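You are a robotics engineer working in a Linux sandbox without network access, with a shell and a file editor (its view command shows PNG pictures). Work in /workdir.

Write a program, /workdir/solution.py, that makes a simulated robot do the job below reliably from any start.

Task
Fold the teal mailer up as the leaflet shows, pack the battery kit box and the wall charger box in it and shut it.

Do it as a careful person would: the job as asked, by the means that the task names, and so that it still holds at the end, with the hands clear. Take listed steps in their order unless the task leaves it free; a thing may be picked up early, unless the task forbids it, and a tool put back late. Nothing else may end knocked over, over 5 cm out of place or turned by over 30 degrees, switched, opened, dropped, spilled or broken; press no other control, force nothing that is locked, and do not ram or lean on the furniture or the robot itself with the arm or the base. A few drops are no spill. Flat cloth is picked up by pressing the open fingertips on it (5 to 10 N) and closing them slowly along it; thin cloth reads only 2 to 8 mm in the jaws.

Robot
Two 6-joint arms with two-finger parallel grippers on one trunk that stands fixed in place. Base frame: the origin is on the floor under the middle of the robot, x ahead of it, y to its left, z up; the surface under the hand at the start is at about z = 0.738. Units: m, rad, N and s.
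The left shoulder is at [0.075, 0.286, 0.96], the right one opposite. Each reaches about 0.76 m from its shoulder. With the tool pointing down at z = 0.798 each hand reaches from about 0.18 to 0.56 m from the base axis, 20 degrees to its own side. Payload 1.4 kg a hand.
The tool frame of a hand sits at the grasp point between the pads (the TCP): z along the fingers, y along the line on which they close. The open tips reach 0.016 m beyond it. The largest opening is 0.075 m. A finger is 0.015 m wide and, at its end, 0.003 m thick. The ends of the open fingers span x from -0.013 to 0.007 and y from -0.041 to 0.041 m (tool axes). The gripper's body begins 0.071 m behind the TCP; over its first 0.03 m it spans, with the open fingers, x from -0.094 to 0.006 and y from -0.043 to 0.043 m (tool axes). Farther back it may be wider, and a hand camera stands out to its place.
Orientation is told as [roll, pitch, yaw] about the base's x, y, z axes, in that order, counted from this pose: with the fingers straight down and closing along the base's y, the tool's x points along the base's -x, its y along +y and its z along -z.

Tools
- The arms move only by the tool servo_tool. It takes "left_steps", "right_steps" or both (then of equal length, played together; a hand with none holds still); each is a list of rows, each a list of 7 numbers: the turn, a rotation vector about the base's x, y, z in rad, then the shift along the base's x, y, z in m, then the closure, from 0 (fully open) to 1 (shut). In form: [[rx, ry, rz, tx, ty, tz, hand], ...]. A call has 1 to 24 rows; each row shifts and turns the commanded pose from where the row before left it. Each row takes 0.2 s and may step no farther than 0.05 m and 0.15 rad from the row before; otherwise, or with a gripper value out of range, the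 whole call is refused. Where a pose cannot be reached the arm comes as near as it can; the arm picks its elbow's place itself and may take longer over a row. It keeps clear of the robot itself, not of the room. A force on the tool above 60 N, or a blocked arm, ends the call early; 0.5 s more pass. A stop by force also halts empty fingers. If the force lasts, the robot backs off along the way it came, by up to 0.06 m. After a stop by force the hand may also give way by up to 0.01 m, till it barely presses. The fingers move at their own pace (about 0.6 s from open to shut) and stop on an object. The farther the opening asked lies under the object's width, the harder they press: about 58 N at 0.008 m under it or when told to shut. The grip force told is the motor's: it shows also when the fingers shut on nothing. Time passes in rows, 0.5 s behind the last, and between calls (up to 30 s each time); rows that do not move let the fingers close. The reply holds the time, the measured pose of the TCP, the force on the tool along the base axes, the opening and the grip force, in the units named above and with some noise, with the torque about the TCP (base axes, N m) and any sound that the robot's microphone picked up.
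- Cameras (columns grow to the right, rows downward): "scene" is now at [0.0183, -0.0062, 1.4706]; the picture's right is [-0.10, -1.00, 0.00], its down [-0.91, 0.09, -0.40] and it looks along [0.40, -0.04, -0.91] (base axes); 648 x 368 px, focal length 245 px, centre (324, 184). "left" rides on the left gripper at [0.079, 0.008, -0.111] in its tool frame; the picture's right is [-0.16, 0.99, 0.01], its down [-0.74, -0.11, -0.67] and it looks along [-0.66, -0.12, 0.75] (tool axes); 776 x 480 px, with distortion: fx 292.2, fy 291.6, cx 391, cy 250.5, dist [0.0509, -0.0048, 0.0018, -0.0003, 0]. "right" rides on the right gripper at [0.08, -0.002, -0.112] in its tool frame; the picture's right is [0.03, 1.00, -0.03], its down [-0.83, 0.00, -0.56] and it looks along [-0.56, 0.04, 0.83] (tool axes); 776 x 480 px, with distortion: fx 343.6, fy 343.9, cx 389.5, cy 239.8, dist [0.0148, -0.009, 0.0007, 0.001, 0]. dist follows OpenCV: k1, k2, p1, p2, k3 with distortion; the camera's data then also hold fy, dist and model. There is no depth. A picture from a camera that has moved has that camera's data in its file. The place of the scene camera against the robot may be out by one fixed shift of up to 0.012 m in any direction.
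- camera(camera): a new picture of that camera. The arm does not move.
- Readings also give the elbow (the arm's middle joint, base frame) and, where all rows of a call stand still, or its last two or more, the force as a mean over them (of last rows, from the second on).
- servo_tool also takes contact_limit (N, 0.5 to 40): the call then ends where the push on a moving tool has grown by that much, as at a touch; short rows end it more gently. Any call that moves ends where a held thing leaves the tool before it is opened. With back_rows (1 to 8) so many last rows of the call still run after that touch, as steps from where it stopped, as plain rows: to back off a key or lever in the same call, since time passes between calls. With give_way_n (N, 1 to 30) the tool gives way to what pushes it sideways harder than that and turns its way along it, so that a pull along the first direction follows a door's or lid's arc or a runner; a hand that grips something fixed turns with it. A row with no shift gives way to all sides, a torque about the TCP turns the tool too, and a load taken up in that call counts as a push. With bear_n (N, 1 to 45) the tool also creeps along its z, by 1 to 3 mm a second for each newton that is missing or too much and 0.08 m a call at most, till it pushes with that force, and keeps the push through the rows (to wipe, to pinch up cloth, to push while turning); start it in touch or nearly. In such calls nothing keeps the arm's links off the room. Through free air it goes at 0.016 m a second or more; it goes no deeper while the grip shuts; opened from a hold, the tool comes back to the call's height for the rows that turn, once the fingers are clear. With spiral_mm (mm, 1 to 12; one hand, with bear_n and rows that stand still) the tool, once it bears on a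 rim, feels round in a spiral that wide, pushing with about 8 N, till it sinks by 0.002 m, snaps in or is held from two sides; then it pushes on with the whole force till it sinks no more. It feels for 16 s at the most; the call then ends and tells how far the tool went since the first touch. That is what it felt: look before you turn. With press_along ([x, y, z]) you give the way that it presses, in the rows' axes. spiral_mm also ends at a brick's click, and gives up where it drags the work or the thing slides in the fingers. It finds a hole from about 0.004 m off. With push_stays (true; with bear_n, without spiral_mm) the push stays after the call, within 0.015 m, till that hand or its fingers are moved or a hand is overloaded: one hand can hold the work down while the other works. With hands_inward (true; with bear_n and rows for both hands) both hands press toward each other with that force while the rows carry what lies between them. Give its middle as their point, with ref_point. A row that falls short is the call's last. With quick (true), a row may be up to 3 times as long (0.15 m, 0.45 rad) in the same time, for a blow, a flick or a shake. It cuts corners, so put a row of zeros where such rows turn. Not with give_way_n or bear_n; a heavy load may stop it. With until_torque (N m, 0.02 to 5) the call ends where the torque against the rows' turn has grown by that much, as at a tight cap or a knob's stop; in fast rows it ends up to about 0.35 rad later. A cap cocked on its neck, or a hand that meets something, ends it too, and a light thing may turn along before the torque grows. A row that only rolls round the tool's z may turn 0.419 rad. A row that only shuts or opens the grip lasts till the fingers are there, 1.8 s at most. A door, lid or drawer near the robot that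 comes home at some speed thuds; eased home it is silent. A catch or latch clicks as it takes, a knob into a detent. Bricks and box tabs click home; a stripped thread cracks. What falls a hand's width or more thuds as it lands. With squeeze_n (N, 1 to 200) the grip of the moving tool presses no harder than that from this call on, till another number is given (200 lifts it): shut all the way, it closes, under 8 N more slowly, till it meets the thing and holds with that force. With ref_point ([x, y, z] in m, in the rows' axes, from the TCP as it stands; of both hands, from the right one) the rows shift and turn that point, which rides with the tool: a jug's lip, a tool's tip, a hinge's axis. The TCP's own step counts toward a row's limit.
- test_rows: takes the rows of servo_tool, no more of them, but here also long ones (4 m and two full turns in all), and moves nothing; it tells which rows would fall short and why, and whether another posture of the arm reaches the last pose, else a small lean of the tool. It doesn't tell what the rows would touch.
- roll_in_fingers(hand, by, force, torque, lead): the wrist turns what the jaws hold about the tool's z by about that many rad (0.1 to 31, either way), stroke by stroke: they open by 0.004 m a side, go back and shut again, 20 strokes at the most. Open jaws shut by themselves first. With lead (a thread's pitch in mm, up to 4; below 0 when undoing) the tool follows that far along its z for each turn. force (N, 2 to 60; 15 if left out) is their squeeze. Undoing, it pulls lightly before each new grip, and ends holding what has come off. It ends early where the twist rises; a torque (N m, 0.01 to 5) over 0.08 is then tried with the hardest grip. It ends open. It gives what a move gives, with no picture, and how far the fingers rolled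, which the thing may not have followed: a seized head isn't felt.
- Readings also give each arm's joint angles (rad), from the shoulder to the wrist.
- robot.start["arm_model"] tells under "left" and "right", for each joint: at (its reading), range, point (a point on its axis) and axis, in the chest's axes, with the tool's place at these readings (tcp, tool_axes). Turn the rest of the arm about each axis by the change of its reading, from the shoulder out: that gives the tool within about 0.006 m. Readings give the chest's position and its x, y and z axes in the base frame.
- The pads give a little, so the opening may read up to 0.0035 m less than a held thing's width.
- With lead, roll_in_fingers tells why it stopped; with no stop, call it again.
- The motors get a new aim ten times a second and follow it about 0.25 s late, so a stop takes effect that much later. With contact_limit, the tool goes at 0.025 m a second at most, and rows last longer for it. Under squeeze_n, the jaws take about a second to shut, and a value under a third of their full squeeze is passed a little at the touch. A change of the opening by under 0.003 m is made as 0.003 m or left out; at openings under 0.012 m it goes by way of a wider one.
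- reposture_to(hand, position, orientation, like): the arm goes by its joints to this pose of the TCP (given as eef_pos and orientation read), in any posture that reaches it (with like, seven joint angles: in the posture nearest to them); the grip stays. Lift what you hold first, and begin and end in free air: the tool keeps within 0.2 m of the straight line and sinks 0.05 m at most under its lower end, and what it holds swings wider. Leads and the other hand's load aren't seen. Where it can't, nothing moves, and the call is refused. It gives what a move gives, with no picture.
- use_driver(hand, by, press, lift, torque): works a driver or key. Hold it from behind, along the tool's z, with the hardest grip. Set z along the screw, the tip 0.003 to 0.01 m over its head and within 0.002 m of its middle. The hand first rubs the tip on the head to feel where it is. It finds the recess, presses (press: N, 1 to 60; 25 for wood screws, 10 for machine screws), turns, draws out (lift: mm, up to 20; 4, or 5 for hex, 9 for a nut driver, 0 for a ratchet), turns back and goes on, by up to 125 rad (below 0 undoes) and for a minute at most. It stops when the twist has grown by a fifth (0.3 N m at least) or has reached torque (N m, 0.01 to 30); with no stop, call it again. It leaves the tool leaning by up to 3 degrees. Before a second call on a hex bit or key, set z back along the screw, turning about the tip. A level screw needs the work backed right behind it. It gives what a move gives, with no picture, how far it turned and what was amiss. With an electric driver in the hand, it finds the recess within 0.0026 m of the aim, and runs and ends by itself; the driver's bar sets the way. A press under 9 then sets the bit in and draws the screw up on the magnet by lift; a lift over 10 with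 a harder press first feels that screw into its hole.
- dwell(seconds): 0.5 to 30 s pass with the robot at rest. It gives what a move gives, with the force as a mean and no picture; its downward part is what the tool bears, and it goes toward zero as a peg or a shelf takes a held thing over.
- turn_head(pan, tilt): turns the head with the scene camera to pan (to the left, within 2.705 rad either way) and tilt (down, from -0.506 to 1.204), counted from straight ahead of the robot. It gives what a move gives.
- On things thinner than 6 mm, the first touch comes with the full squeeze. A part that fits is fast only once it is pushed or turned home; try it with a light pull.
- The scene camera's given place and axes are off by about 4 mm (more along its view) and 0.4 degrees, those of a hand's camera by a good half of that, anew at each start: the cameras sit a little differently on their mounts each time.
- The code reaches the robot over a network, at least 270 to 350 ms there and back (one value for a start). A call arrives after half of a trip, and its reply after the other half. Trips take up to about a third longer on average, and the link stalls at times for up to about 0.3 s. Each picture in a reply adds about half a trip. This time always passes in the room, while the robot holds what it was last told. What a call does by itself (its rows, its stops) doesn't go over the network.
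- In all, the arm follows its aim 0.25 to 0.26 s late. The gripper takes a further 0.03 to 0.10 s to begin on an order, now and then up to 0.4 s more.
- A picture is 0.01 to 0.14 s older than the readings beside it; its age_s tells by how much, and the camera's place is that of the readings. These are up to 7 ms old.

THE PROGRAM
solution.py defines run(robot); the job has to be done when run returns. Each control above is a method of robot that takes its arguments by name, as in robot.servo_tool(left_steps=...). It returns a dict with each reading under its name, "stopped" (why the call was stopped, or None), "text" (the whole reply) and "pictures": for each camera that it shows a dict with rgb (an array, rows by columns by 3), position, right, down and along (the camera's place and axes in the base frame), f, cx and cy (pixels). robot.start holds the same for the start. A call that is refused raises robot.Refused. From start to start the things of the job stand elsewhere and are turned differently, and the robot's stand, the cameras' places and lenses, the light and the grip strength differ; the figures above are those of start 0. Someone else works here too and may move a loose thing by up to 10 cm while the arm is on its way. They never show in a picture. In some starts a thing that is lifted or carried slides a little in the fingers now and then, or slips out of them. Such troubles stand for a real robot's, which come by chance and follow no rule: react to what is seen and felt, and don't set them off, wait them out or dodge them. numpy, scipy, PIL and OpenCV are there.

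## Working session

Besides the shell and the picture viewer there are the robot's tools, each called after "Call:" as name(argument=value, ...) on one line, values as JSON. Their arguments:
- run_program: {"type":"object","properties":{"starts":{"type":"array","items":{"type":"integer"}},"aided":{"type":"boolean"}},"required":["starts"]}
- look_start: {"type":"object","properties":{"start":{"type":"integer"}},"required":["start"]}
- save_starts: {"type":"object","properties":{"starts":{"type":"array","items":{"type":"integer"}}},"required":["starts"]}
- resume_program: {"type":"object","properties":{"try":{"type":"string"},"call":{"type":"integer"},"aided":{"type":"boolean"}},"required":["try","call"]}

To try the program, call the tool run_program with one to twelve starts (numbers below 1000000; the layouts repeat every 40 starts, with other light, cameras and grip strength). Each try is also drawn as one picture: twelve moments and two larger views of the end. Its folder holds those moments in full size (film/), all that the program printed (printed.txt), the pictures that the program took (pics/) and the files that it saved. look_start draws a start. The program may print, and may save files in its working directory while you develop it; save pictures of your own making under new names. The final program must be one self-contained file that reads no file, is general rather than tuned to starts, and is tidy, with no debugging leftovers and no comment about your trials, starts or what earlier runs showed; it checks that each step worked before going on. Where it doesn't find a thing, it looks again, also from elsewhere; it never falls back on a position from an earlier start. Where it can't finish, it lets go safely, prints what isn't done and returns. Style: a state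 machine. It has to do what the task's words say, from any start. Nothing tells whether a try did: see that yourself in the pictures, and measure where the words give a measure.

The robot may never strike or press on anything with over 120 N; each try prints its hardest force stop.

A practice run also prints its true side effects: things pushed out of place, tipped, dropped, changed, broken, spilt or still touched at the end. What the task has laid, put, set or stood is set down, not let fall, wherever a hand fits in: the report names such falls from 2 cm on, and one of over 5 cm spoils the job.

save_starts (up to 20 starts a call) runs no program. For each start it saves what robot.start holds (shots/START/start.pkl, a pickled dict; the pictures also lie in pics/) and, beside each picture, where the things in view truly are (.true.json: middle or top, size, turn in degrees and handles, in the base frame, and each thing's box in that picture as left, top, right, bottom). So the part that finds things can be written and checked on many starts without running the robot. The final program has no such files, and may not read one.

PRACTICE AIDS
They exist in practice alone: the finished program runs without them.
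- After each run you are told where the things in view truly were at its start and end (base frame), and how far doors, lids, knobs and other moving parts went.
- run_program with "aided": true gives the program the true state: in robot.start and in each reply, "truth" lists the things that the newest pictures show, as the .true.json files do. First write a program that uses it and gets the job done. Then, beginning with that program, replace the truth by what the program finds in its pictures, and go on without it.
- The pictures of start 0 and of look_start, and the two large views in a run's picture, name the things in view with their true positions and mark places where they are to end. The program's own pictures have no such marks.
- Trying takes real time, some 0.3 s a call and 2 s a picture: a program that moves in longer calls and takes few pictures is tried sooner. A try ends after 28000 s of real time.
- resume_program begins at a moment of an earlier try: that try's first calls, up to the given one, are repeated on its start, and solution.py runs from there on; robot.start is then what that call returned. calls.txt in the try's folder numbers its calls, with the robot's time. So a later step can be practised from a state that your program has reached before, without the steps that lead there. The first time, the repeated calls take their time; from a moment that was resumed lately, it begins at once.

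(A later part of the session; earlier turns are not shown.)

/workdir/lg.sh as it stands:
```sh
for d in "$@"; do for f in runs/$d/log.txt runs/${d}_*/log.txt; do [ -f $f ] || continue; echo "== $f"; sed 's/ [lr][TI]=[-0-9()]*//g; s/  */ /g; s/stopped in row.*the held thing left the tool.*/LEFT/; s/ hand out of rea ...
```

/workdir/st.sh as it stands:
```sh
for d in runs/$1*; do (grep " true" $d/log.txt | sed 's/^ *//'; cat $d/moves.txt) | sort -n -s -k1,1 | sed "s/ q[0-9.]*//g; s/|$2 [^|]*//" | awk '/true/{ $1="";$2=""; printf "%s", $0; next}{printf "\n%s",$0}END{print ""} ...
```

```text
truly, at the start (base frame, m): teal mailer middle [0.379, 0.034, 0.74], turned -98.0 degrees; battery kit box middle [0.299, -0.258, 0.748], turned -162.0 degrees; teal mailer inside top [0.383, 0.034, 0.742], turned -98.0 degrees; wall charger box middle [0.557, -0.25, 0.751], turned -41.0 degrees; camera module middle [0.341, -0.549, 0.756], turned -93.0 degrees; lens ring middle [0.338, -0.608, 0.754], turned -93.0 degrees; camera module middle [0.343, -0.502, 0.756], turned -93.0 degrees; lens ring middle [0.336, -0.656, 0.754], turned -93.0 degrees; sim reader middle [0.39, -0.609, 0.756], turned -93.0 degrees; vibration motor middle [0.393, -0.554, 0.756], turned -93.0 degrees; teal mailer front wall middle [0.279, 0.049, 0.74], turned to 0.0 degrees (shut 90.0, open 0.0); earpiece middle [0.395, -0.504, 0.756], turned -93.0 degrees; loudspeaker middle [0.388, -0.662, 0.756], turned -93.0 degrees; parts carrier middle [0.403, -0.588, 0.747], turned -93.0 degrees; teal mailer left front ear middle [0.3, 0.182, 0.74], turned to -0.0 degrees (shut 90.0, open 0.0); phone battery pack middle [0.46, -0.606, 0.756], turned -93.0 degrees
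truly, at the end (base frame, m): camera module middle [0.343, -0.502, 0.756], turned -93.0 degrees; camera module middle [0.341, -0.549, 0.756], turned -93.0 degrees; earpiece middle [0.395, -0.504, 0.756], turned -93.0 degrees; lens ring middle [0.338, -0.608, 0.754], turned -93.0 degrees; vibration motor middle [0.393, -0.554, 0.756], turned -93.0 degrees; sim reader middle [0.39, -0.609, 0.756], turned -93.0 degrees; lens ring middle [0.336, -0.656, 0.754], turned -93.0 degrees; parts carrier middle [0.403, -0.588, 0.747], turned -93.0 degrees; yellow cloth middle [0.456, 0.472, 0.757], its own corners [[0.54, 0.473, 0.744], [0.482, 0.418, 0.741], [0.368, 0.463, 0.739], [0.43, 0.589, 0.741]], 29% lying open; loudspeaker middle [0.388, -0.662, 0.756], turned -93.0 degrees; logic board middle [0.465, -0.498, 0.755], turned -93.0 degrees; charging port board middle [0.463, -0.546, 0.756], turned -93.0 degrees; phone battery pack middle [0.46, -0.606, 0.756], turned -93.0 degrees; charging coil middle [0.457, -0.68, 0.754], turned -93.0 degrees; teal mailer left wall top middle [0.432, 0.144, 0.809], turned to 88.9 degrees (shut 90.0, open 0.0)
truly, parts that move: teal mailer front wall turns from 90 (shut) to 0 (open) degrees: 0 at the start, 0 to 148.9 on the way, 89.3 at the end; teal mailer left front ear turns from 90 (shut) to 0 (open) degrees: -0 at the start, -29.4 to 157.4 on the way, 89.6 at the end; teal mailer left outer wall turns from 90 (shut) to 0 (open) degrees: 0 at the start, -0.5 to 93.2 on the way, 89.6 at the end; teal mailer back wall turns from 90 (shut) to 0 (open) degrees: -0 at the start, -0 to 146.9 on the way, 91 at the end; teal mailer left back ear turns from 90 (shut) to 0 (open) degrees: 0 at the start, -22.8 to 153.6 on the way, 89.6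 at the end; teal mailer left wall top turns from 90 (shut) to 0 (open) degrees: 0 at the start, -2.3 to 91.9 on the way, 88.9 at the end; teal mailer left inner wall turns from 90 (shut) to 0 (open) degrees: 0 at the start, 0 to 123.6 on the way, 91.4 at the end; teal mailer left lid wing turns from 90 (shut) to 0 (open) degrees: 0 at the start, 0 to 108.1 on the way, 88.2 at the end

start 157: the program ran to its end; ended at 2307 s after 1010 calls; force stops 0; side effects: post charger broken; picture: runs/195_start157/film.png
truly, at the start (base frame, m): teal mailer middle [0.38, 0.199, 0.749], turned -46.0 degrees; battery kit box middle [0.652, 0.108, 0.756], turned -69.0 degrees; teal mailer inside top [0.383, 0.202, 0.75], turned -46.0 degrees; wall charger box middle [0.375, -0.105, 0.759], turned 154.0 degrees; teal mailer left outer wall middle [0.281, 0.302, 0.749], turned to 0.0 degrees (shut 90.0, open 0.0); teal mailer left back ear middle [0.359, 0.366, 0.749], turned to 0.0 degrees (shut 90.0, open 0.0); teal mailer left wall top middle [0.255, 0.33, 0.749], turned to 0.0 degrees (shut 90.0, open 0.0); teal mailer left inner wall middle [0.229, 0.357, 0.749], turned to 0.0 degrees (shut 90.0, open 0.0); teal mailer right front ear middle [0.402, 0.033, 0.749], turned to -0.0 degrees (shut 90.0, open 0.0); teal mailer left front ear middle [0.215, 0.228, 0.749], turned to -0.0 degrees (shut 90.0, open 0.0); teal mailer back wall middle [0.453, 0.269, 0.749], turned to -0.0 degrees (shut 90.0, open 0.0); teal mailer front wall middle [0.308, 0.129, 0.749], turned to 0.0 degrees (shut 90.0, open 0.0); teal mailer left lid wing middle [0.441, 0.427, 0.749], turned to 0.0 degrees (shut 90.0, open 0.0); teal mailer lid middle [0.525, 0.338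, 0.749], turned to -0.0 degrees (shut 90.0, open 0.0); teal mailer right outer wall middle [0.479, 0.096, 0.749], turned to 0.0 degrees (shut 90.0, open 0.0); teal mailer right wall top middle [0.506, 0.069, 0.749], turned to 0.0 degrees (shut 90.0, open 0.0)
truly, at the end (base frame, m): yellow cloth middle [0.289, 0.671, 0.765], its own corners [[0.366, 0.706, 0.753], [0.334, 0.632, 0.75], [0.212, 0.627, 0.748], [0.221, 0.769, 0.75]], 29% lying open; lens ring middle [0.572, -0.404, 0.763], turned -80.0 degrees; lens ring middle [0.563, -0.353, 0.763], turned -80.0 degrees; teal mailer left wall top middle [0.407, 0.17, 0.818], turned to 89.1 degrees (shut 90.0, open 0.0); teal mailer left outer wall middle [0.407, 0.173, 0.783], turned to 89.6 degrees (shut 90.0, open 0.0); camera module middle [0.552, -0.29, 0.766], turned -80.0 degrees; teal mailer left inner wall middle [0.407, 0.167, 0.784], turned to 91.2 degrees (shut 90.0, open 0.0); teal mailer left lid wing middle [0.407, 0.163, 0.789], turned to 88.1 degrees (shut 90.0, open 0.0); white tray middle [0.553, 0.71, 0.761], turned -127.0 degrees; loudspeaker middle [0.62, -0.4, 0.765], turned -80.0 degrees; sim reader middle [0.61, -0.343, 0.765], turned -80.0 degrees; camera module middle [0.542, -0.239, 0.766], turned -80.0 degrees
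truly, parts that move: teal mailer left outer wall turns from 90 (shut) to 0 (open) degrees: 0 at the start, -3.2 to 93.3 on the way, 89.6 at the end; teal mailer left back ear turns from 90 (shut) to 0 (open) degrees: 0 at the start, -6.3 to 149.4 on the way, 89.6 at the end; teal mailer left wall top turns from 90 (shut) to 0 (open) degrees: 0 at the start, -0.4 to 94.8 on the way, 89.1 at the end; teal mailer left inner wall turns from 90 (shut) to 0 (open) degrees: 0 at the start, 0 to 140.2 on the way, 91.2 at the end; teal mailer right front ear turns from 90 (shut) to 0 (open) degrees: -0 at the start, -9.5 to 157.9 on the way, 89.6 at the end; teal mailer left front ear turns from 90 (shut) to 0 (open) degrees: -0 at the start, -9.4 to 157.7 on the way, 89.6 at the end; teal mailer back wall turns from 90 (shut) to 0 (open) degrees: -0 at the start, -0 to 103.1 on the way, 91 at the end; teal mailer front wall turns from 90 (shut) to 0 (open) degrees: 0 at the start, 0 to 142 on the way, 89.3 at the end

start 158: the program ran to its end; ended at 2083 s after 878 calls; force stops 0; side effects: none; picture: runs/195_start158/film.png
truly, at the start (base frame, m): teal mailer middle [0.353, 0.156, 0.743], turned -83.0 degrees; battery kit box middle [0.324, -0.204, 0.751], turned -27.0 degrees; teal mailer inside top [0.357, 0.156, 0.744], turned -83.0 degrees; wall charger box middle [0.548, -0.177, 0.754], turned 137.0 degrees; teal mailer back wall middle [0.453, 0.169, 0.743], turned to -0.0 degrees (shut 90.0, open 0.0); teal mailer front wall middle [0.253, 0.143, 0.743], turned to 0.0 degrees (shut 90.0, open 0.0); teal mailer left outer wall middle [0.334, 0.298, 0.743], turned to 0.0 degrees (shut 90.0, open 0.0); teal mailer left back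 ear middle [0.434, 0.303, 0.743], turned to 0.0 degrees (shut 90.0, open 0.0); teal mailer left front ear middle [0.236, 0.277, 0.743], turned to -0.0 degrees (shut 90.0, open 0.0); lens ring middle [0.506, -0.51, 0.756], turned -81.0 degrees; lens ring middle [0.498, -0.462, 0.756], turned -81.0 degrees; teal mailer left wall top middle [0.329, 0.335, 0.743], turned to 0.0 degrees (shut 90.0, open 0.0); teal mailer right outer wall middle [0.371, 0.014, 0.743], turned to 0.0 degrees (shut 90.0, open 0.0); teal mailer right back ear middle [0.469, 0.035, 0.743], turned to 0.0 degrees (shut 90.0, open 0.0); teal mailer right front ear middle [0.271, 0.009, 0.743], turned to -0.0 degrees (shut 90.0, open 0.0); teal mailer left inner wall middle [0.324, 0.372, 0.743], turned to 0.0 degrees (shut 90.0, open 0.0)
truly, at the end (base frame, m): yellow cloth middle [0.26, 0.596, 0.76], its own corners [[0.339, 0.627, 0.748], [0.302, 0.555, 0.744], [0.181, 0.557, 0.742], [0.198, 0.698, 0.744]], 29% lying open; lens ring middle [0.498, -0.462, 0.756], turned -81.0 degrees; lens ring middle [0.506, -0.51, 0.756], turned -81.0 degrees; camera module middle [0.488, -0.402, 0.759], turned -81.0 degrees; camera module middle [0.48, -0.354, 0.759], turned -81.0 degrees; sim reader middle [0.55, -0.451, 0.758], turned -81.0 degrees; loudspeaker middle [0.559, -0.505, 0.758], turned -81.0 degrees; vibration motor middle [0.541, -0.396, 0.758], turned -81.0 degrees; earpiece middle [0.532, -0.346, 0.758], turned -81.0 degrees; white tray middle [0.534, 0.651, 0.754], turned -83.0 degrees; parts carrier middle [0.558, -0.428, 0.749], turned -81.0 degrees; teal mailer left wall top middle [0.404, 0.17, 0.812], turned to 90.9 degrees (shut 90.0, open 0.0); teal mailer left outer wall middle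 [0.404, 0.173, 0.778], turned to 89.6 degrees (shut 90.0, open 0.0); teal mailer left inner wall middle [0.404, 0.167, 0.778], turned to 89.4 degrees (shut 90.0, open 0.0); teal mailer left lid wing middle [0.404, 0.162, 0.784], turned to 88.1 degrees (shut 90.0, open 0.0); phone battery pack middle [0.619, -0.434, 0.758], turned -81.0 degrees
truly, parts that move: teal mailer back wall turns from 90 (shut) to 0 (open) degrees: -0 at the start, -0 to 142.8 on the way, 91 at the end; teal mailer front wall turns from 90 (shut) to 0 (open) degrees: 0 at the start, -0.1 to 145.2 on the way, 89.3 at the end; teal mailer left outer wall turns from 90 (shut) to 0 (open) degrees: 0 at the start, -4.1 to 93 on the way, 89.6 at the end; teal mailer left back ear turns from 90 (shut) to 0 (open) degrees: 0 at the start, -11.1 to 151.5 on the way, 89.6 at the end; teal mailer left front ear turns from 90 (shut) to 0 (open) degrees: -0 at the start, -16.9 to 157.5 on the way, 89.6 at the end; teal mailer left wall top turns from 90 (shut) to 0 (open) degrees: 0 at the start, -0.4 to 93.5 on the way, 90.9 at the end; teal mailer right outer wall turns from 90 (shut) to 0 (open) degrees: 0 at the start, -0.6 to 90.4 on the way, 89.6 at the end; teal mailer right back ear turns from 90 (shut) to 0 (open) degrees: 0 at the start, -11.1 to 149.8 on the way, 89.6 at the end

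start 159: the program ran to its end; ended at 1772 s after 764 calls; force stops 0; side effects: none; picture: runs/195_start159/film.png
truly, at the start (base frame, m): teal mailer middle [0.301, 0.168, 0.75], turned -88.0 degrees; battery kit box middle [0.573, -0.055, 0.757], turned -155.0 degrees; teal mailer inside top [0.305, 0.168, 0.751], turned -88.0 degrees; wall charger box middle [0.412, -0.136, 0.76], turned 76.0 degrees; teal mailer front wall middle [0.2, 0.165, 0.75], turned to 0.0 degrees (shut 90.0, open 0.0); teal mailer back wall middle [0.402, 0.172, 0.75], turned to -0.0 degrees (shut 90.0, open 0.0); lens ring middle [0.479, -0.415, 0.763], turned -84.0 degrees; lens ring middle [0.473, -0.366, 0.763], turned -84.0 degrees; teal mailer right outer wall middle [0.306, 0.025, 0.75], turned to 0.0 degrees (shut 90.0, open 0.0); teal mailer right front ear middle [0.206, 0.03, 0.75], turned to -0.0 degrees (shut 90.0, open 0.0); teal mailer left outer wall middle [0.296, 0.311, 0.75], turned to 0.0 degrees (shut 90.0, open 0.0); camera module middle [0.466, -0.304, 0.765], turned -84.0 degrees; teal mailer right back ear middle [0.405, 0.037, 0.75], turned to 0.0 degrees (shut 90.0, open 0.0); teal mailer right wall top middle [0.307, -0.013, 0.75], turned to 0.0 degrees (shut 90.0, open 0.0); teal mailer left front ear middle [0.197, 0.3, 0.75], turned to -0.0 degrees (shut 90.0, open 0.0); teal mailer left back ear middle [0.396, 0.306, 0.75], turned to 0.0 degrees (shut 90.0, open 0.0)
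truly, at the end (base frame, m): yellow cloth middle [0.286, 0.686, 0.767], its own corners [[0.367, 0.712, 0.755], [0.326, 0.643, 0.751], [0.205, 0.651, 0.749], [0.23, 0.791, 0.751]], 29% lying open; lens ring middle [0.479, -0.415, 0.763], turned -84.0 degrees; lens ring middle [0.473, -0.366, 0.763], turned -84.0 degrees; camera module middle [0.466, -0.304, 0.765], turned -84.0 degrees; loudspeaker middle [0.534, -0.413, 0.765], turned -84.0 degrees; sim reader middle [0.528, -0.358, 0.764], turned -84.0 degrees; camera module middle [0.461, -0.255, 0.765], turned -84.0 degrees; teal mailer left wall top middle [0.418, 0.178, 0.819], turned to 90.0 degrees (shut 90.0, open 0.0); vibration motor middle [0.521, -0.3, 0.764], turned -84.0 degrees; parts carrier middle [0.538, -0.334, 0.756], turned -84.0 degrees; phone frame middle [0.454, -0.78, 0.761], turned -77.0 degrees; teal mailer left outer wall middle [0.418, 0.181, 0.785], turned to 89.6 degrees (shut 90.0, open 0.0); teal mailer left inner wall middle [0.418, 0.175, 0.785], turned to 90.3 degrees (shut 90.0, open 0.0); teal mailer left lid wing middle [0.418, 0.17, 0.791], turned to 88.1 degrees (shut 90.0, open 0.0); charging coil middle [0.61, -0.42, 0.762], turned -84.0 degrees; earpiece middle [0.515, -0.249, 0.764], turned -84.0 degrees
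truly, parts that move: teal mailer front wall turns from 90 (shut) to 0 (open) degrees: 0 at the start, 0 to 146.4 on the way, 89.3 at the end; teal mailer back wall turns from 90 (shut) to 0 (open) degrees: -0 at the start, -0 to 146.1 on the way, 91 at the end; teal mailer right outer wall turns from 90 (shut) to 0 (open) degrees: 0 at the start, -3 to 90.4 on the way, 89.6 at the end; teal mailer right front ear turns from 90 (shut) to 0 (open) degrees: -0 at the start, -21.7 to 157.5 on the way, 89.6 at the end; teal mailer left outer wall turns from 90 (shut) to 0 (open) degrees: 0 at the start, -2.3 to 91.1 on the way, 89.6 at the end; teal mailer right back ear turns from 90 (shut) to 0 (open) degrees: 0 at the start, -21.2 to 151.1 on the way, 89.6 at the end; teal mailer right wall top turns from 90 (shut) to 0 (open) degrees: 0 at the start, -0.7 to 98.6 on the way, 92.7 at the end; teal mailer left front ear turns from 90 (shut) to 0 (open) degrees: -0 at the start, -21.7 to 158 on the way, 89.6 at the end

start 142: the program ran to its end; ended at 1764 s after 769 calls; force stops 0; side effects: none; picture: runs/195_start142/film.png
truly, at the start (base frame, m): teal mailer middle [0.297, 0.146, 0.734], turned -73.0 degrees; battery kit box middle [0.577, -0.004, 0.741], turned -49.0 degrees; teal mailer inside top [0.301, 0.148, 0.735], turned -73.0 degrees; wall charger box middle [0.45, -0.093, 0.745], turned 87.0 degrees; teal mailer left outer wall middle [0.256, 0.283, 0.734], turned to 0.0 degrees (shut 90.0, open 0.0); teal mailer left back ear middle [0.353, 0.304, 0.734], turned to 0.0 degrees (shut 90.0, open 0.0); teal mailer back wall middle [0.394, 0.176, 0.734], turned to 0.0 degrees (shut 90.0, open 0.0); teal mailer left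 wall top middle [0.245, 0.319, 0.734], turned to 0.0 degrees (shut 90.0, open 0.0); teal mailer left inner wall middle [0.234, 0.355, 0.734], turned to 0.0 degrees (shut 90.0, open 0.0); teal mailer left lid wing middle [0.454, 0.322, 0.734], turned to 0.0 degrees (shut 90.0, open 0.0); teal mailer front wall middle [0.201, 0.117, 0.734], turned to 0.0 degrees (shut 90.0, open 0.0); lens ring middle [0.466, -0.38, 0.748], turned -81.0 degrees; teal mailer lid middle [0.489, 0.204, 0.734], turned to 0.0 degrees (shut 90.0, open 0.0); lens ring middle [0.458, -0.332, 0.748], turned -81.0 degrees; camera module middle [0.449, -0.273, 0.75], turned -81.0 degrees; loudspeaker middle [0.515, -0.377, 0.75], turned -81.0 degrees
truly, at the end (base frame, m): yellow cloth middle [0.241, 0.699, 0.751], its own corners [[0.319, 0.732, 0.738], [0.284, 0.66, 0.735], [0.163, 0.659, 0.733], [0.177, 0.8, 0.735]], 29% lying open; lens ring middle [0.466, -0.38, 0.748], turned -81.0 degrees; lens ring middle [0.458, -0.332, 0.748], turned -81.0 degrees; loudspeaker middle [0.515, -0.377, 0.75], turned -81.0 degrees; camera module middle [0.449, -0.273, 0.75], turned -81.0 degrees; sim reader middle [0.507, -0.323, 0.75], turned -81.0 degrees; teal mailer left wall top middle [0.411, 0.188, 0.803], turned to 90.1 degrees (shut 90.0, open 0.0); teal mailer left outer wall middle [0.411, 0.191, 0.768], turned to 89.6 degrees (shut 90.0, open 0.0); camera module middle [0.442, -0.226, 0.75], turned -81.0 degrees; vibration motor middle [0.498, -0.268, 0.75], turned -81.0 degrees; teal mailer left inner wall middle [0.411, 0.184, 0.769], turned to 89.5 degrees (shut 90.0, open 0.0); teal mailer left lid wing middle [0.411, 0.18, 0.774], turned to 88.9 degrees (shut 90.0, open 0.0); parts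 carrier middle [0.515, -0.3, 0.74], turned -81.0 degrees; charging coil middle [0.583, -0.382, 0.748], turned -81.0 degrees; earpiece middle [0.491, -0.218, 0.75], turned -81.0 degrees; phone battery pack middle [0.571, -0.307, 0.75], turned -81.0 degrees
truly, parts that move: teal mailer left outer wall turns from 90 (shut) to 0 (open) degrees: 0 at the start, -3.2 to 93.2 on the way, 89.6 at the end; teal mailer left back ear turns from 90 (shut) to 0 (open) degrees: 0 at the start, -19.1 to 146.4 on the way, 89.6 at the end; teal mailer back wall turns from 90 (shut) to 0 (open) degrees: 0 at the start, 0 to 104.4 on the way, 91 at the end; teal mailer left wall top turns from 90 (shut) to 0 (open) degrees: 0 at the start, -0.4 to 93.3 on the way, 90.1 at the end; teal mailer left inner wall turns from 90 (shut) to 0 (open) degrees: 0 at the start, 0 to 123.6 on the way, 89.5 at the end; teal mailer left lid wing turns from 90 (shut) to 0 (open) degrees: 0 at the start, 0 to 107.5 on the way, 88.9 at the end; teal mailer front wall turns from 90 (shut) to 0 (open) degrees: 0 at the start, 0 to 146.8 on the way, 89.3 at the end; teal mailer lid turns from 90 (shut) to 0 (open) degrees: 0 at the start, -6 to 91.1 on the way, 91 at the end

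start 120: the program ran to its end; ended at 1832 s after 788 calls; force stops 0; side effects: none; picture: runs/195_start120/film.png
truly, at the start (base frame, m): teal mailer middle [0.318, 0.116, 0.74], turned -122.0 degrees; battery kit box middle [0.339, -0.149, 0.747], turned 95.0 degrees; teal mailer inside top [0.321, 0.114, 0.741], turned -122.0 degrees; wall charger box middle [0.273, -0.269, 0.751], turned -31.0 degrees; teal mailer right lid wing middle [0.423, -0.095, 0.74], turned to 0.0 degrees (shut 90.0, open 0.0); teal mailer right back ear middle [0.331, -0.051, 0.74], turned to 0.0 degrees (shut 90.0, open 0.0); teal mailer front wall middle [0.233, 0.169, 0.74], turned to 0.0 degrees (shut 90.0, open 0.0); teal mailer right inner wall middle [0.202, -0.069, 0.74], turned to 0.0 degrees (shut 90.0, open 0.0); camera module middle [0.337, -0.369, 0.755], turned -97.0 degrees; teal mailer right wall top middle [0.222, -0.037, 0.74], turned to 0.0 degrees (shut 90.0, open 0.0); earpiece middle [0.387, -0.375, 0.755], turned -97.0 degrees; teal mailer back wall middle [0.404, 0.062, 0.74], turned to -0.0 degrees (shut 90.0, open 0.0); teal mailer right outer wall middle [0.242, -0.005, 0.74], turned to 0.0 degrees (shut 90.0, open 0.0); teal mailer left outer wall middle [0.394, 0.237, 0.74], turned to 0.0 degrees (shut 90.0, open 0.0); teal mailer left front ear middle [0.305, 0.283, 0.74], turned to -0.0 degrees (shut 90.0, open 0.0); logic board middle [0.455, -0.372, 0.754], turned -97.0 degrees
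truly, at the end (base frame, m): lens ring middle [0.319, -0.531, 0.753], turned -97.0 degrees; lens ring middle [0.325, -0.481, 0.753], turned -97.0 degrees; yellow cloth middle [0.345, 0.57, 0.757], its own corners [[0.429, 0.584, 0.745], [0.378, 0.521, 0.741], [0.26, 0.549, 0.739], [0.305, 0.683, 0.741]], 29% lying open; camera module middle [0.332, -0.419, 0.755], turned -97.0 degrees; loudspeaker middle [0.368, -0.541, 0.755], turned -97.0 degrees; sim reader middle [0.374, -0.485, 0.754], turned -97.0 degrees; vibration motor middle [0.381, -0.427, 0.755], turned -97.0 degrees; camera module middle [0.337, -0.369, 0.755], turned -97.0 degrees; parts carrier middle [0.388, -0.463, 0.746], turned -97.0 degrees; earpiece middle [0.387, -0.375, 0.755], turned -97.0 degrees; phone battery pack middle [0.442, -0.486, 0.755], turned -97.0 degrees; charging coil middle [0.433, -0.564, 0.753], turned -97.0 degrees; charging port board middle [0.449, -0.423, 0.755], turned -97.0 degrees; logic board middle [0.455, -0.372, 0.754], turned -97.0 degrees; teal mailer left wall top middle [0.427, 0.19, 0.809], turned to 87.4 degrees (shut 90.0, open 0.0); teal mailer left outer wall middle [0.427, 0.193, 0.775], turned to 89.6 degrees (shut 90.0, open 0.0)
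truly, parts that move: teal mailer right lid wing turns from 90 (shut) to 0 (open) degrees: 0 at the start, 0 to 94.2 on the way, 89.1 at the end; teal mailer right back ear turns from 90 (shut) to 0 (open) degrees: 0 at the start, -19.6 to 144.7 on the way, 89.6 at the end; teal mailer front wall turns from 90 (shut) to 0 (open) degrees: 0 at the start, 0 to 149.3 on the way, 89.3 at the end; teal mailer right inner wall turns from 90 (shut) to 0 (open) degrees: 0 at the start, -0.1 to 111.4 on the way, 86.7 at the end; teal mailer right wall top turns from 90 (shut) to 0 (open) degrees: 0 at the start, -0.5 to 98.5 on the way, 92.7 at the end; teal mailer back wall turns from 90 (shut) to 0 (open) degrees: -0 at the start, -0 to 103.8 on the way, 91 at the end; teal mailer right outer wall turns from 90 (shut) to 0 (open) degrees: 0 at the start, -1.3 to 90.4 on the way, 89.6 at the end; teal mailer left outer wall turns from 90 (shut) to 0 (open) degrees: 0 at the start, -1.1 to 93.1 on the way, 89.6 at the end

start 121: the program ran to its end; ended at 1709 s after 750 calls; force stops 0; side effects: none; picture: runs/195_start121/film.png
truly, at the start (base frame, m): teal mailer middle [0.413, 0.207, 0.74], turned -132.0 degrees; battery kit box middle [0.57, -0.133, 0.747], turned -131.0 degrees; teal mailer inside top [0.416, 0.204, 0.741], turned -132.0 degrees; wall charger box middle [0.423, -0.131, 0.752], turned 73.0 degrees; lens ring middle [0.449, -0.444, 0.753], turned -104.0 degrees; teal mailer right outer wall middle [0.317, 0.1, 0.74], turned to 0.0 degrees (shut 90.0, open 0.0); teal mailer front wall middle [0.338, 0.274, 0.74], turned to 0.0 degrees (shut 90.0, open 0.0); teal mailer right front ear middle [0.248, 0.173, 0.74],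 turned to -0.0 degrees (shut 90.0, open 0.0); lens ring middle [0.461, -0.397, 0.753], turned -104.0 degrees; teal mailer right wall top middle [0.292, 0.072, 0.74], turned to 0.0 degrees (shut 90.0, open 0.0); loudspeaker middle [0.502, -0.461, 0.755], turned -104.0 degrees; teal mailer back wall middle [0.488, 0.139, 0.74], turned to -0.0 degrees (shut 90.0, open 0.0); teal mailer right back ear middle [0.397, 0.039, 0.74], turned to 0.0 degrees (shut 90.0, open 0.0); sim reader middle [0.515, -0.408, 0.755], turned -104.0 degrees; teal mailer right inner wall middle [0.267, 0.044, 0.74], turned to 0.0 degrees (shut 90.0, open 0.0); camera module middle [0.475, -0.339, 0.755], turned -104.0 degrees
truly, at the end (base frame, m): teal mailer middle [0.457, 0.081, 0.74], turned -89.0 degrees; yellow cloth middle [0.339, 0.658, 0.756], its own corners [[0.42, 0.681, 0.744], [0.377, 0.614, 0.741], [0.256, 0.627, 0.739], [0.287, 0.766, 0.741]], 29% lying open; lens ring middle [0.449, -0.444, 0.753], turned -104.0 degrees; lens ring middle [0.461, -0.397, 0.753], turned -104.0 degrees; loudspeaker middle [0.502, -0.461, 0.755], turned -104.0 degrees; camera module middle [0.475, -0.339, 0.755], turned -104.0 degrees; sim reader middle [0.515, -0.408, 0.755], turned -104.0 degrees; vibration motor middle [0.528, -0.354, 0.755], turned -104.0 degrees; parts carrier middle [0.533, -0.39, 0.746], turned -104.0 degrees; camera module middle [0.486, -0.292, 0.755], turned -104.0 degrees; charging coil middle [0.572, -0.493, 0.753], turned -104.0 degrees; teal mailer left wall top middle [0.455, 0.186, 0.809], turned to 91.6 degrees (shut 90.0, open 0.0); phone battery pack middle [0.589, -0.42, 0.755], turned -104.0 degrees; earpiece middle [0.54, -0.305, 0.755], turned -104.0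 degrees; teal mailer left outer wall middle [0.455, 0.189, 0.774], turned to 89.6 degrees (shut 90.0, open 0.0); teal mailer left lid wing middle [0.454, 0.179, 0.789], turned to 88.2 degrees (shut 90.0, open 0.0)
truly, parts that move: teal mailer right outer wall turns from 90 (shut) to 0 (open) degrees: 0 at the start, -1.2 to 90.4 on the way, 89.6 at the end; teal mailer front wall turns from 90 (shut) to 0 (open) degrees: 0 at the start, 0 to 147.7 on the way, 89.5 at the end; teal mailer right front ear turns from 90 (shut) to 0 (open) degrees: -0 at the start, -25.9 to 158 on the way, 89.6 at the end; teal mailer right wall top turns from 90 (shut) to 0 (open) degrees: 0 at the start, -0.4 to 98.5 on the way, 92.3 at the end; teal mailer back wall turns from 90 (shut) to 0 (open) degrees: -0 at the start, -0 to 149.9 on the way, 89.2 at the end; teal mailer right back ear turns from 90 (shut) to 0 (open) degrees: 0 at the start, -33.3 to 148.7 on the way, 89.6 at the end; teal mailer right inner wall turns from 90 (shut) to 0 (open) degrees: 0 at the start, 0 to 109 on the way, 87.1 at the end; teal mailer left front ear turns from 90 (shut) to 0 (open) degrees: -0 at the start, -25.9 to 157.1 on the way, 89.6 at the end

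start 130: the program ran to its end; ended at 1839 s after 807 calls; force stops 0; side effects: none; picture: runs/195_start130/film.png
truly, at the start (base frame, m): teal mailer middle [0.311, 0.294, 0.744], turned -72.0 degrees; battery kit box middle [0.57, 0.053, 0.751], turned -151.0 degrees; teal mailer inside top [0.315, 0.295, 0.745], turned -72.0 degrees; wall charger box middle [0.454, 0.027, 0.756], turned -100.0 degrees; teal mailer left outer wall middle [0.267, 0.43, 0.744], turned to 0.0 degrees (shut 90.0, open 0.0); teal mailer left wall top middle [0.255, 0.466, 0.744], turned to 0.0 degrees (shut 90.0, open 0.0); teal mailer left back ear middle [0.364, 0.453, 0.744], turned to 0.0 degrees (shut 90.0, open 0.0); teal mailer left front ear middle [0.174, 0.391, 0.744], turned to -0.0 degrees (shut 90.0, open 0.0); teal mailer left inner wall middle [0.243, 0.501, 0.744], turned to 0.0 degrees (shut 90.0, open 0.0); teal mailer back wall middle [0.407, 0.325, 0.744], turned to -0.0 degrees (shut 90.0, open 0.0); teal mailer front wall middle [0.216, 0.262, 0.744], turned to 0.0 degrees (shut 90.0, open 0.0); teal mailer left lid wing middle [0.464, 0.474, 0.744], turned to 0.0 degrees (shut 90.0, open 0.0); teal mailer lid middle [0.502, 0.357, 0.744], turned to -0.0 degrees (shut 90.0, open 0.0); teal mailer right outer wall middle [0.356, 0.158, 0.744], turned to 0.0 degrees (shut 90.0, open 0.0); teal mailer right back ear middle [0.448, 0.197, 0.744], turned to 0.0 degrees (shut 90.0, open 0.0); teal mailer right front ear middle [0.259, 0.134, 0.744], turned to -0.0 degrees (shut 90.0, open 0.0)
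truly, at the end (base frame, m): yellow cloth middle [0.231, 0.806, 0.761], its own corners [[0.306, 0.846, 0.748], [0.279, 0.77, 0.745], [0.158, 0.757, 0.743], [0.157, 0.899, 0.745]], 29% lying open; teal mailer left wall top middle [0.43, 0.175, 0.813], turned to 89.8 degrees (shut 90.0, open 0.0); teal mailer left outer wall middle [0.43, 0.178, 0.778], turned to 89.6 degrees (shut 90.0, open 0.0); teal mailer left inner wall middle [0.431, 0.172, 0.779], turned to 90.6 degrees (shut 90.0, open 0.0); teal mailer left lid wing middle [0.432, 0.168, 0.784], turned to 88.2 degrees (shut 90.0, open 0.0)
truly, parts that move: teal mailer left outer wall turns from 90 (shut) to 0 (open) degrees: 0 at the start, -6.2 to 91.1 on the way, 89.6 at the end; teal mailer left wall top turns from 90 (shut) to 0 (open) degrees: 0 at the start, -0.5 to 93.3 on the way, 89.8 at the end; teal mailer left back ear turns from 90 (shut) to 0 (open) degrees: 0 at the start, -30.8 to 158.7 on the way, 89.6 at the end; teal mailer left front ear turns from 90 (shut) to 0 (open) degrees: -0 at the start, -27.2 to 157.6 on the way, 89.6 at the end; teal mailer left inner wall turns from 90 (shut) to 0 (open) degrees: 0 at the start, 0 to 115.6 on the way, 90.6 at the end; teal mailer back wall turns from 90 (shut) to 0 (open) degrees: -0 at the start, -0 to 148.9 on the way, 90.8 at the end; teal mailer front wall turns from 90 (shut) to 0 (open) degrees: 0 at the start, 0 to 148 on the way, 89.5 at the end; teal mailer left lid wing turns from 90 (shut) to 0 (open) degrees: 0 at the start, 0 to 107.3 on the way, 88.2 at the end

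start 134: the program ran to its end; ended at 1646 s after 729 calls; force stops 0; side effects: none; picture: runs/195_start134/film.png
truly, at the start (base frame, m): teal mailer middle [0.315, 0.16, 0.743], turned -67.0 degrees; battery kit box middle [0.337, -0.135, 0.751], turned 115.0 degrees; teal mailer inside top [0.319, 0.161, 0.745], turned -67.0 degrees; wall charger box middle [0.603, -0.099, 0.755], turned -117.0 degrees; teal mailer front wall middle [0.222, 0.121, 0.743], turned to 0.0 degrees (shut 90.0, open 0.0); lens ring middle [0.425, -0.419, 0.758], turned -84.0 degrees; lens ring middle [0.42, -0.367, 0.758], turned -84.0 degrees; teal mailer back wall middle [0.409, 0.199, 0.743], turned to -0.0 degrees (shut 90.0, open 0.0); teal mailer left outer wall middle [0.26, 0.292, 0.743], turned to 0.0 degrees (shut 90.0, open 0.0); teal mailer left front ear middle [0.171, 0.246, 0.743], turned to -0.0 degrees (shut 90.0, open 0.0); camera module middle [0.414, -0.303, 0.76], turned -84.0 degrees; teal mailer right outer wall middle [0.371, 0.028, 0.743], turned to 0.0 degrees (shut 90.0, open 0.0); loudspeaker middle [0.478, -0.418, 0.76], turned -84.0 degrees; teal mailer left wall top middle [0.245, 0.327, 0.743], turned to 0.0 degrees (shut 90.0, open 0.0); teal mailer left back ear middle [0.355, 0.323, 0.743], turned to 0.0 degrees (shut 90.0, open 0.0); teal mailer right front ear middle [0.276, -0.003, 0.743], turned to -0.0 degrees (shut 90.0, open 0.0)
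truly, at the end (base frame, m): yellow cloth middle [0.243, 0.679, 0.76], its own corners [[0.322, 0.709, 0.748], [0.284, 0.638, 0.744], [0.163, 0.641, 0.743], [0.182, 0.782, 0.745]], 29% lying open; lens ring middle [0.425, -0.419, 0.758], turned -84.0 degrees; lens ring middle [0.42, -0.367, 0.758], turned -84.0 degrees; loudspeaker middle [0.478, -0.418, 0.76], turned -84.0 degrees; camera module middle [0.414, -0.303, 0.76], turned -84.0 degrees; sim reader middle [0.473, -0.36, 0.76], turned -84.0 degrees; vibration motor middle [0.467, -0.3, 0.76], turned -84.0 degrees; camera module middle [0.409, -0.251, 0.76], turned -84.0 degrees; parts carrier middle [0.482, -0.335, 0.75], turned -84.0 degrees; charging coil middle [0.55, -0.427, 0.758], turned -84.0 degrees; teal mailer left wall top middle [0.373, 0.169, 0.813], turned to 88.0 degrees (shut 90.0, open 0.0); phone battery pack middle [0.542, -0.347, 0.76], turned -84.0 degrees; earpiece middle [0.461, -0.246, 0.76], turned -84.0 degrees; teal mailer left outer wall middle [0.373, 0.172, 0.778], turned to 89.6 degrees (shut 90.0, open 0.0); teal mailer left inner wall middle [0.373, 0.165, 0.779], turned to 92.3 degrees (shut 90.0, open 0.0); teal mailer left lid wing middle [0.373, 0.161, 0.784], turned to 88.1 degrees (shut 90.0, open 0.0)
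truly, parts that move: teal mailer front wall turns from 90 (shut) to 0 (open) degrees: 0 at the start, 0 to 142.7 on the way, 89.3 at the end; teal mailer back wall turns from 90 (shut) to 0 (open) degrees: -0 at the start, -0 to 103 on the way, 91.1 at the end; teal mailer left outer wall turns from 90 (shut) to 0 (open) degrees: 0 at the start, -4.4 to 92.7 on the way, 89.6 at the end; teal mailer left front ear turns from 90 (shut) to 0 (open) degrees: -0 at the start, -11 to 158.3 on the way, 89.6 at the end; teal mailer right outer wall turns from 90 (shut) to 0 (open) degrees: 0 at the start, -1.3 to 90.4 on the way, 89.6 at the end; teal mailer left wall top turns from 90 (shut) to 0 (open) degrees: 0 at the start, -0.4 to 93.2 on the way, 88 at the end; teal mailer left back ear turns from 90 (shut) to 0 (open) degrees: 0 at the start, -9.8 to 152.7 on the way, 89.6 at the end; teal mailer right front ear turns from 90 (shut) to 0 (open) degrees: -0 at the start, -11 to 158 on the way, 89.6 at the end
```

```bash
cd /workdir && python3 sx.py 195
```

```text
start120 drag.l !![place: (right hand): arm was blocked ] drag.l 166:lf.r drag.l drag.l drag.l rf.r drag.r drag.r rb.r drag.r drag.r cb.r cf.l cbe.l tfe.l cbe.r tfe.r ls.l ls.r sb.r 489:FS.l *cc 529:FS.r *cc tw.l tw.r tf.r 741:lw.l TUCK.r ?flap=105(89) END done 788 real 2033 cpu 210 | 0.79 lid=93 flap=105(89)
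start121 drag.l drag.l 190:lf.r drag.l rf.r drag.r rb.r cb.r cf.r cbe.l tfe.l cbe.r tfe.r ls.l ls.r sb.r 419:FS.l *cc 446:FS.r *cc drag.l tw.l tw.r tf.r 638:lw.l TUCK.r press_lid.l press_lid.l press_lid.l press_lid.l press_lid.l press_lid.l Not done: pressing the lid shut did not work, so the mailer  END done 750 real 1987 cpu 223 | 0.83 lid=84 flap=106(94)
start130 drag.l 180:lf.l rf.r drag.r rb.r !![walls: an arm finds no free way] rb.r cb.r drag.r cb.l drag.l cf.l cbe.l tfe.l 426:cbe.r(O40@1) !![ears: there is no room for a motion] drag.l 450:cbe.r(O13@1) tfe.r ls.l ls.r sb.l 531:FS.l *cc 558:FS.r *cc drag.l tw.l tw.r tf.r 744:lw.l lift_lid.r TUCK.r END done 807 real 2108 cpu 268 | 0.82 lid=93 flap=90
start134 drag.l drag.l drag.l 172:lf.l rf.l drag.r rb.r drag.l cb.r cf.r cbe.l tfe.l cbe.r tfe.r ls.l ls.r sb.l 447:FS.l *cc ll.r 485:FS.r *cc drag.l tw.l tw.r tf.r 670:lw.l TUCK.r press_lid.r ?flap=105(89) END done 729 real 1958 cpu 213 | 0.78 lid=93 flap=105(89)
start142 drag.l 173:lf.l rf.l drag.l rb.r drag.r cb.r cf.r cbe.l tfe.l cbe.r tfe.r ls.l ls.r sb.r ls.r 432:FS.l *cc 468:FS.r *cc drag.l !![pack: wall charger box has been moved] tw.l tw.r tf.r 723:lw.l TUCK.r ?flap=105(89) END done 769 real 1988 cpu 193 | 0.79 lid=93 flap=105(89)
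start152 drag.l 142:lf.r lift_ear.r 177:lf.r drag.l rf.l drag.r rb.r cb.l cf.l cbe.l tfe.l cbe.r tfe.r ls.l ls.r sb.r 411:FS.l *cc 445:FS.r *cc !![sides: (left hand): force on tool passed its limit at 60 N ] tw.l tw.r tf.r 614:lw.l TUCK.r ?flap=105(89) END done 657 real 1806 cpu 176 | 0.80 lid=93 flap=105(89)
start154 drag.l 203:lf.l rf.r drag.r rb.r cb.r cf.r cbe.l cbe.l tfe.l cbe.r tfe.r ls.l ls.r sb.r sb.l 455:FS.l *cc ls.r 501:FS.r *cc drag.l *crack tw.l tw.r tf.r 679:lw.l TUCK.r ?flap=105(89) END done 728 real 1967 cpu 198 | 0.82 lid=94 flap=105(89) lW=88 rW=88
start155 drag.l 180:lf.l rf.r rb.r cb.r cf.r cbe.l tfe.l cbe.r tfe.r ls.l ls.r sb.l 383:FS.l !![sides: finger has slipped off card] drag.l sb.l 438:FS.l *cc drag.l ll.r 504:FS.r !![sides: (left hand): force on tool passed its limit at 60 N ] ?rBE=75(90) 534:FS.r *cc tw.l tw.r tf.r 688:lw.l TUCK.r ?flap=105(89) END done 738 real 1933 cpu 202 | 0.78 lid=92 flap=105(89) rW=76(89)
start156 drag.l 147:lf.l rf.r drag.l rb.l cb.l cf.l cbe.l tfe.l cbe.r tfe.r ls.l ls.r sb.l 365:FS.l 404:FS.l *cc 434:FS.r *cc tw.l tw.r tf.r 600:lw.l TUCK.r ?flap=105(89) END done 646 real 1851 cpu 197 | 0.79 lid=93 flap=105(89)
start157 dc.l dc.l drag.l drag.l 208:lf.r drag.l drag.l lift_ear.r drag.l 291:lf.r drag.l drag.l rf.r drag.r rb.l cb.r cf.r cbe.l tfe.l cbe.r tfe.r ls.l ls.r sb.r 542:FS.l !![sides: finger has slipped off card] drag.l sb.l 597:FS.l(R8@2,T14@2) !![sides: finger has slipped off card] drag.l 639:sb.r(B12@6) 653:FS.l !![sides: finger has slipped off card] drag.l sb.l 703:FS.l *cc drag.l ll.r 755:FS.r *cc *crack tw.l tw.r tf.r 963:lw.l TUCK.r ?flap=105(89) END done 1010 real 2476 cpu 296 | 0.79 @411,60/2.2 lid=93 flap=105(89)
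start158 drag.l 180:lf.l lift_ear.l 214:lf.l rf.l drag.r rb.r drag.r cb.r cf.l cbe.l tfe.l cbe.r tfe.r ls.l ls.r sb.r 444:FS.l !![sides: finger has slipped off card] drag.l sb.l 495:FS.l(R9@2,T14@2) !![sides: finger has slipped off card] drag.l sb.r 547:FS.l drag.l sb.l 615:FS.l *cc 636:FS.r *cc drag.l !![pack: wall charger box has been moved] tw.l tw.r tf.r 834:lw.l TUCK.r ?flap=105(89) END done 878 real 2356 cpu 267 | 0.79 lid=93 flap=105(89)
start159 drag.l drag.l 194:lf.l drag.l drag.l 245:rf.r(D11@15) drag.r drag.r rb.l drag.r cb.r cf.r cb.r cbe.l tfe.l cbe.r tfe.r ls.l ls.r sb.r 499:FS.l *cc ll.r 533:FS.r *cc drag.l tw.l tw.r tf.r 718:lw.l TUCK.r ?flap=105(89) END done 764 real 2050 cpu 244 | 0.77 lid=93 flap=105(89)
```

```bash
cd /workdir && for s in 154 157; do grep -B3 -A3 crack runs/195_start$s/log.txt | cut -c1-150; n=$(grep crack runs/195_start$s/log.txt | sed 's/.*\[\(.*\)\].*/\1/' | head -1); awk -v n=$n '$1>=n-22 && $1<=n+22' runs/195_start$s/moves.txt | cut -c1-100; awk -v n=$n '$1>=n-16 && $1<=n+16 {printf "%s:%.1f ", $1, $2-p} {p=$2}' runs/195_start$s/calls.txt; echo; done; for d in runs/195_start*; do echo $d $(grep -o "p0,0,0 w[45][0-9]\.[0-9] q[0-9.]*$" $d/moves.txt | awk '{print $2}' | uniq -c | awk '$1>=2 {printf "%s ", $2}'); done; sh lg.sh 195_start121 | tail -14 | cut -c1-200
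```

```text
 528 saw 0.74   rO=90 rT=86(93) rI=96(86) 1s
528 PLAN drag l[-30,44,33]  0s
 543 saw 0.73 @423,82/-0.3  0s
   [613] heard: crack
628 PLAN twist_wing l[3,222,50,20] r[-30,44,33]  0s
 645 saw 0.71 @426,79/-0.7  lW=56 1s
645 PLAN twist_wing r[1,222,50,20] l[-30,44,34]  0s
594 |r -21,-503,39 e0.0,-2.7,0.1 F-0,0,1 p0,0,0 w75.0 q1.98
597 |r -22,-499,7 e-1.2,1.4,0.4 F0,1,1 p0,0,0 w75.0 q2.01
614 |r -16,-501,60 e4.7,-0.1,3.0 F-0,0,-2 p0,0,0 w44.5 q1.95
620 |r 2,-39,22 e-0.9,-1.5,0.8 F1,-0,0 p0,0,0 w44.5 q1.38
622 |r 4,-37,10 e1.4,-0.0,1.3 F0,0,1 p0,0,0 w44.5 q1.39
624 |r 8,-31,106 e5.4,6.1,6.1 F-0,-0,-1 p0,0,0 w55.5 q1.26
632 |r -30,-108,44 e-0.4,-3.4,-0.3 F2,-1,16 p0,0,-12 w8.9 q1.87
597:1.6 598:1.1 599:1.3 600:1.5 601:1.1 602:1.6 603:1.1 604:2.0 605:1.1 606:1.6 607:1.1 608:1.6 609:1.6 610:1.5 611:1.1 612:1.6 613:2.2 614:1.9 615:5.7 616:1.1 617:1.0 618:1.1 619:0.3 620:2.5 621:1.1 622:1.5 623:1.2 624:2.5 625:1.6 626:3.9 627:0.3 628:0.6 629:2.1 
   [766] stopped in row 5 (right hand): the held thing left the tool; the commanded pose is now the measured one
   [767] heard: click, click
 779 saw 0.73 @430,70/0.9  rO=87 rT=70(94) rI=55(85) 2s
   [803] heard: crack
   [803] stopped in row 3 (right hand): the held thing left the tool; the commanded pose is now the measured one
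  box w 423,-361 179 was 432,35 1
908 PLAN twist_wing l[3,222,50,20] r[-30,44,33]  0s
784 |r -19,-431,35 e-2.9,0.3,-4.0 F-1,-0,2 p0,0,0 w75.1 q2.29
787 |r -16,-430,9 e-0.4,0.6,1.6 F-0,1,2 p0,0,0 w75.1 q2.32
805 |r -14,-430,57 e1.5,-0.1,-0.5 F-0,-0,-2 p0,0,0 w45.2 q2.26
811 |r 0,-38,23 e-2.0,-2.7,0.6 F0,-1,1 p0,0,0 w45.2 q1.43
813 |r 2,-35,10 e-0.2,0.2,0.4 F0,1,1 p0,0,0 w45.2 q1.45
815 |r 2,-37,98 e-0.5,-1.7,-2.4 F-0,-0,-1 p0,0,0 w57.1 q1.32
787:1.4 788:1.1 789:1.0 790:1.0 791:1.3 792:2.0 793:1.0 794:1.6 795:1.3 796:1.6 797:1.2 798:1.6 799:1.2 800:1.5 801:1.0 802:1.5 803:1.6 804:1.5 805:1.9 806:4.0 807:1.2 808:1.0 809:1.0 810:0.4 811:2.5 812:1.0 813:1.4 814:1.3 815:2.4 816:1.6 817:3.9 818:0.3 819:0.4 
runs/195_start120 w48.8 w49.9 w50.3 w42.9 w42.5 w48.8
runs/195_start121 w42.8 w55.0 w43.0 w54.8
runs/195_start130 w46.0 w48.0 w50.5 w46.0 w50.0 w45.7 w48.0
runs/195_start134 w51.9 w47.5 w51.9 w47.3 w51.9
runs/195_start142 w43.9 w55.8 w49.6 w43.9 w43.9 w55.8
runs/195_start152 w47.8 w53.0 w59.5 w47.8 w53.0
runs/195_start154 w54.0 w49.9 w45.9 w53.9 w44.5
runs/195_start155 w48.0 w49.6 w48.0 w49.3
runs/195_start156 w51.7 w46.4 w49.8 w52.1 w46.4
runs/195_start157 w48.7 w47.3 w49.0 w49.9 w45.2 w49.0
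runs/195_start158 w55.9 w47.5 w50.4 w55.9 w47.3
runs/195_start159 w44.4 w49.3 w44.7 w49.3
476 PLAN drag l[-30,44,33] > 0.69 @424,68/-0.2
588 PLAN twist_wing l[3,222,50,20] r[-30,44,33] > 0.67 lW=56
605 PLAN twist_wing r[2,222,50,20] l[-31,44,35] > 0.69 rW=53
621 PLAN twist_flap r[-12,42,22,23] l[-31,44,36] > 0.69 flap=77
638 PLAN lead_wings l[61,8,35] r[61,10,34] > 0.67 @455,80/0.9 lid=35 lW=87 rW=86
656 PLAN tuck_flap r[11,44] l[15,0,20,38] > 0.84 lid=83 flap=106(96)
684 PLAN press_lid l[-5,61,25,-6] > 0.83 lid=83 flap=109(96)
695 PLAN press_lid l[-1,66,25,-9] > 0.82 lid=83 flap=106(94)
703 PLAN press_lid l[-1,68,24,-8] > 0.84 lid=84 flap=108(94)
713 PLAN press_lid l[-1,68,24,-9] > 0.83 lid=84 flap=97(94)
725 PLAN press_lid l[-1,68,24,-8] > 0.83 lid=84
734 PLAN press_lid l[-1,68,24,-8] > 0.83 lid=84 flap=106(94)
Not done: pressing the lid shut did not work, so the mailer is not folded, packed and shut.
END done 750 real 1987 cpu 223
```

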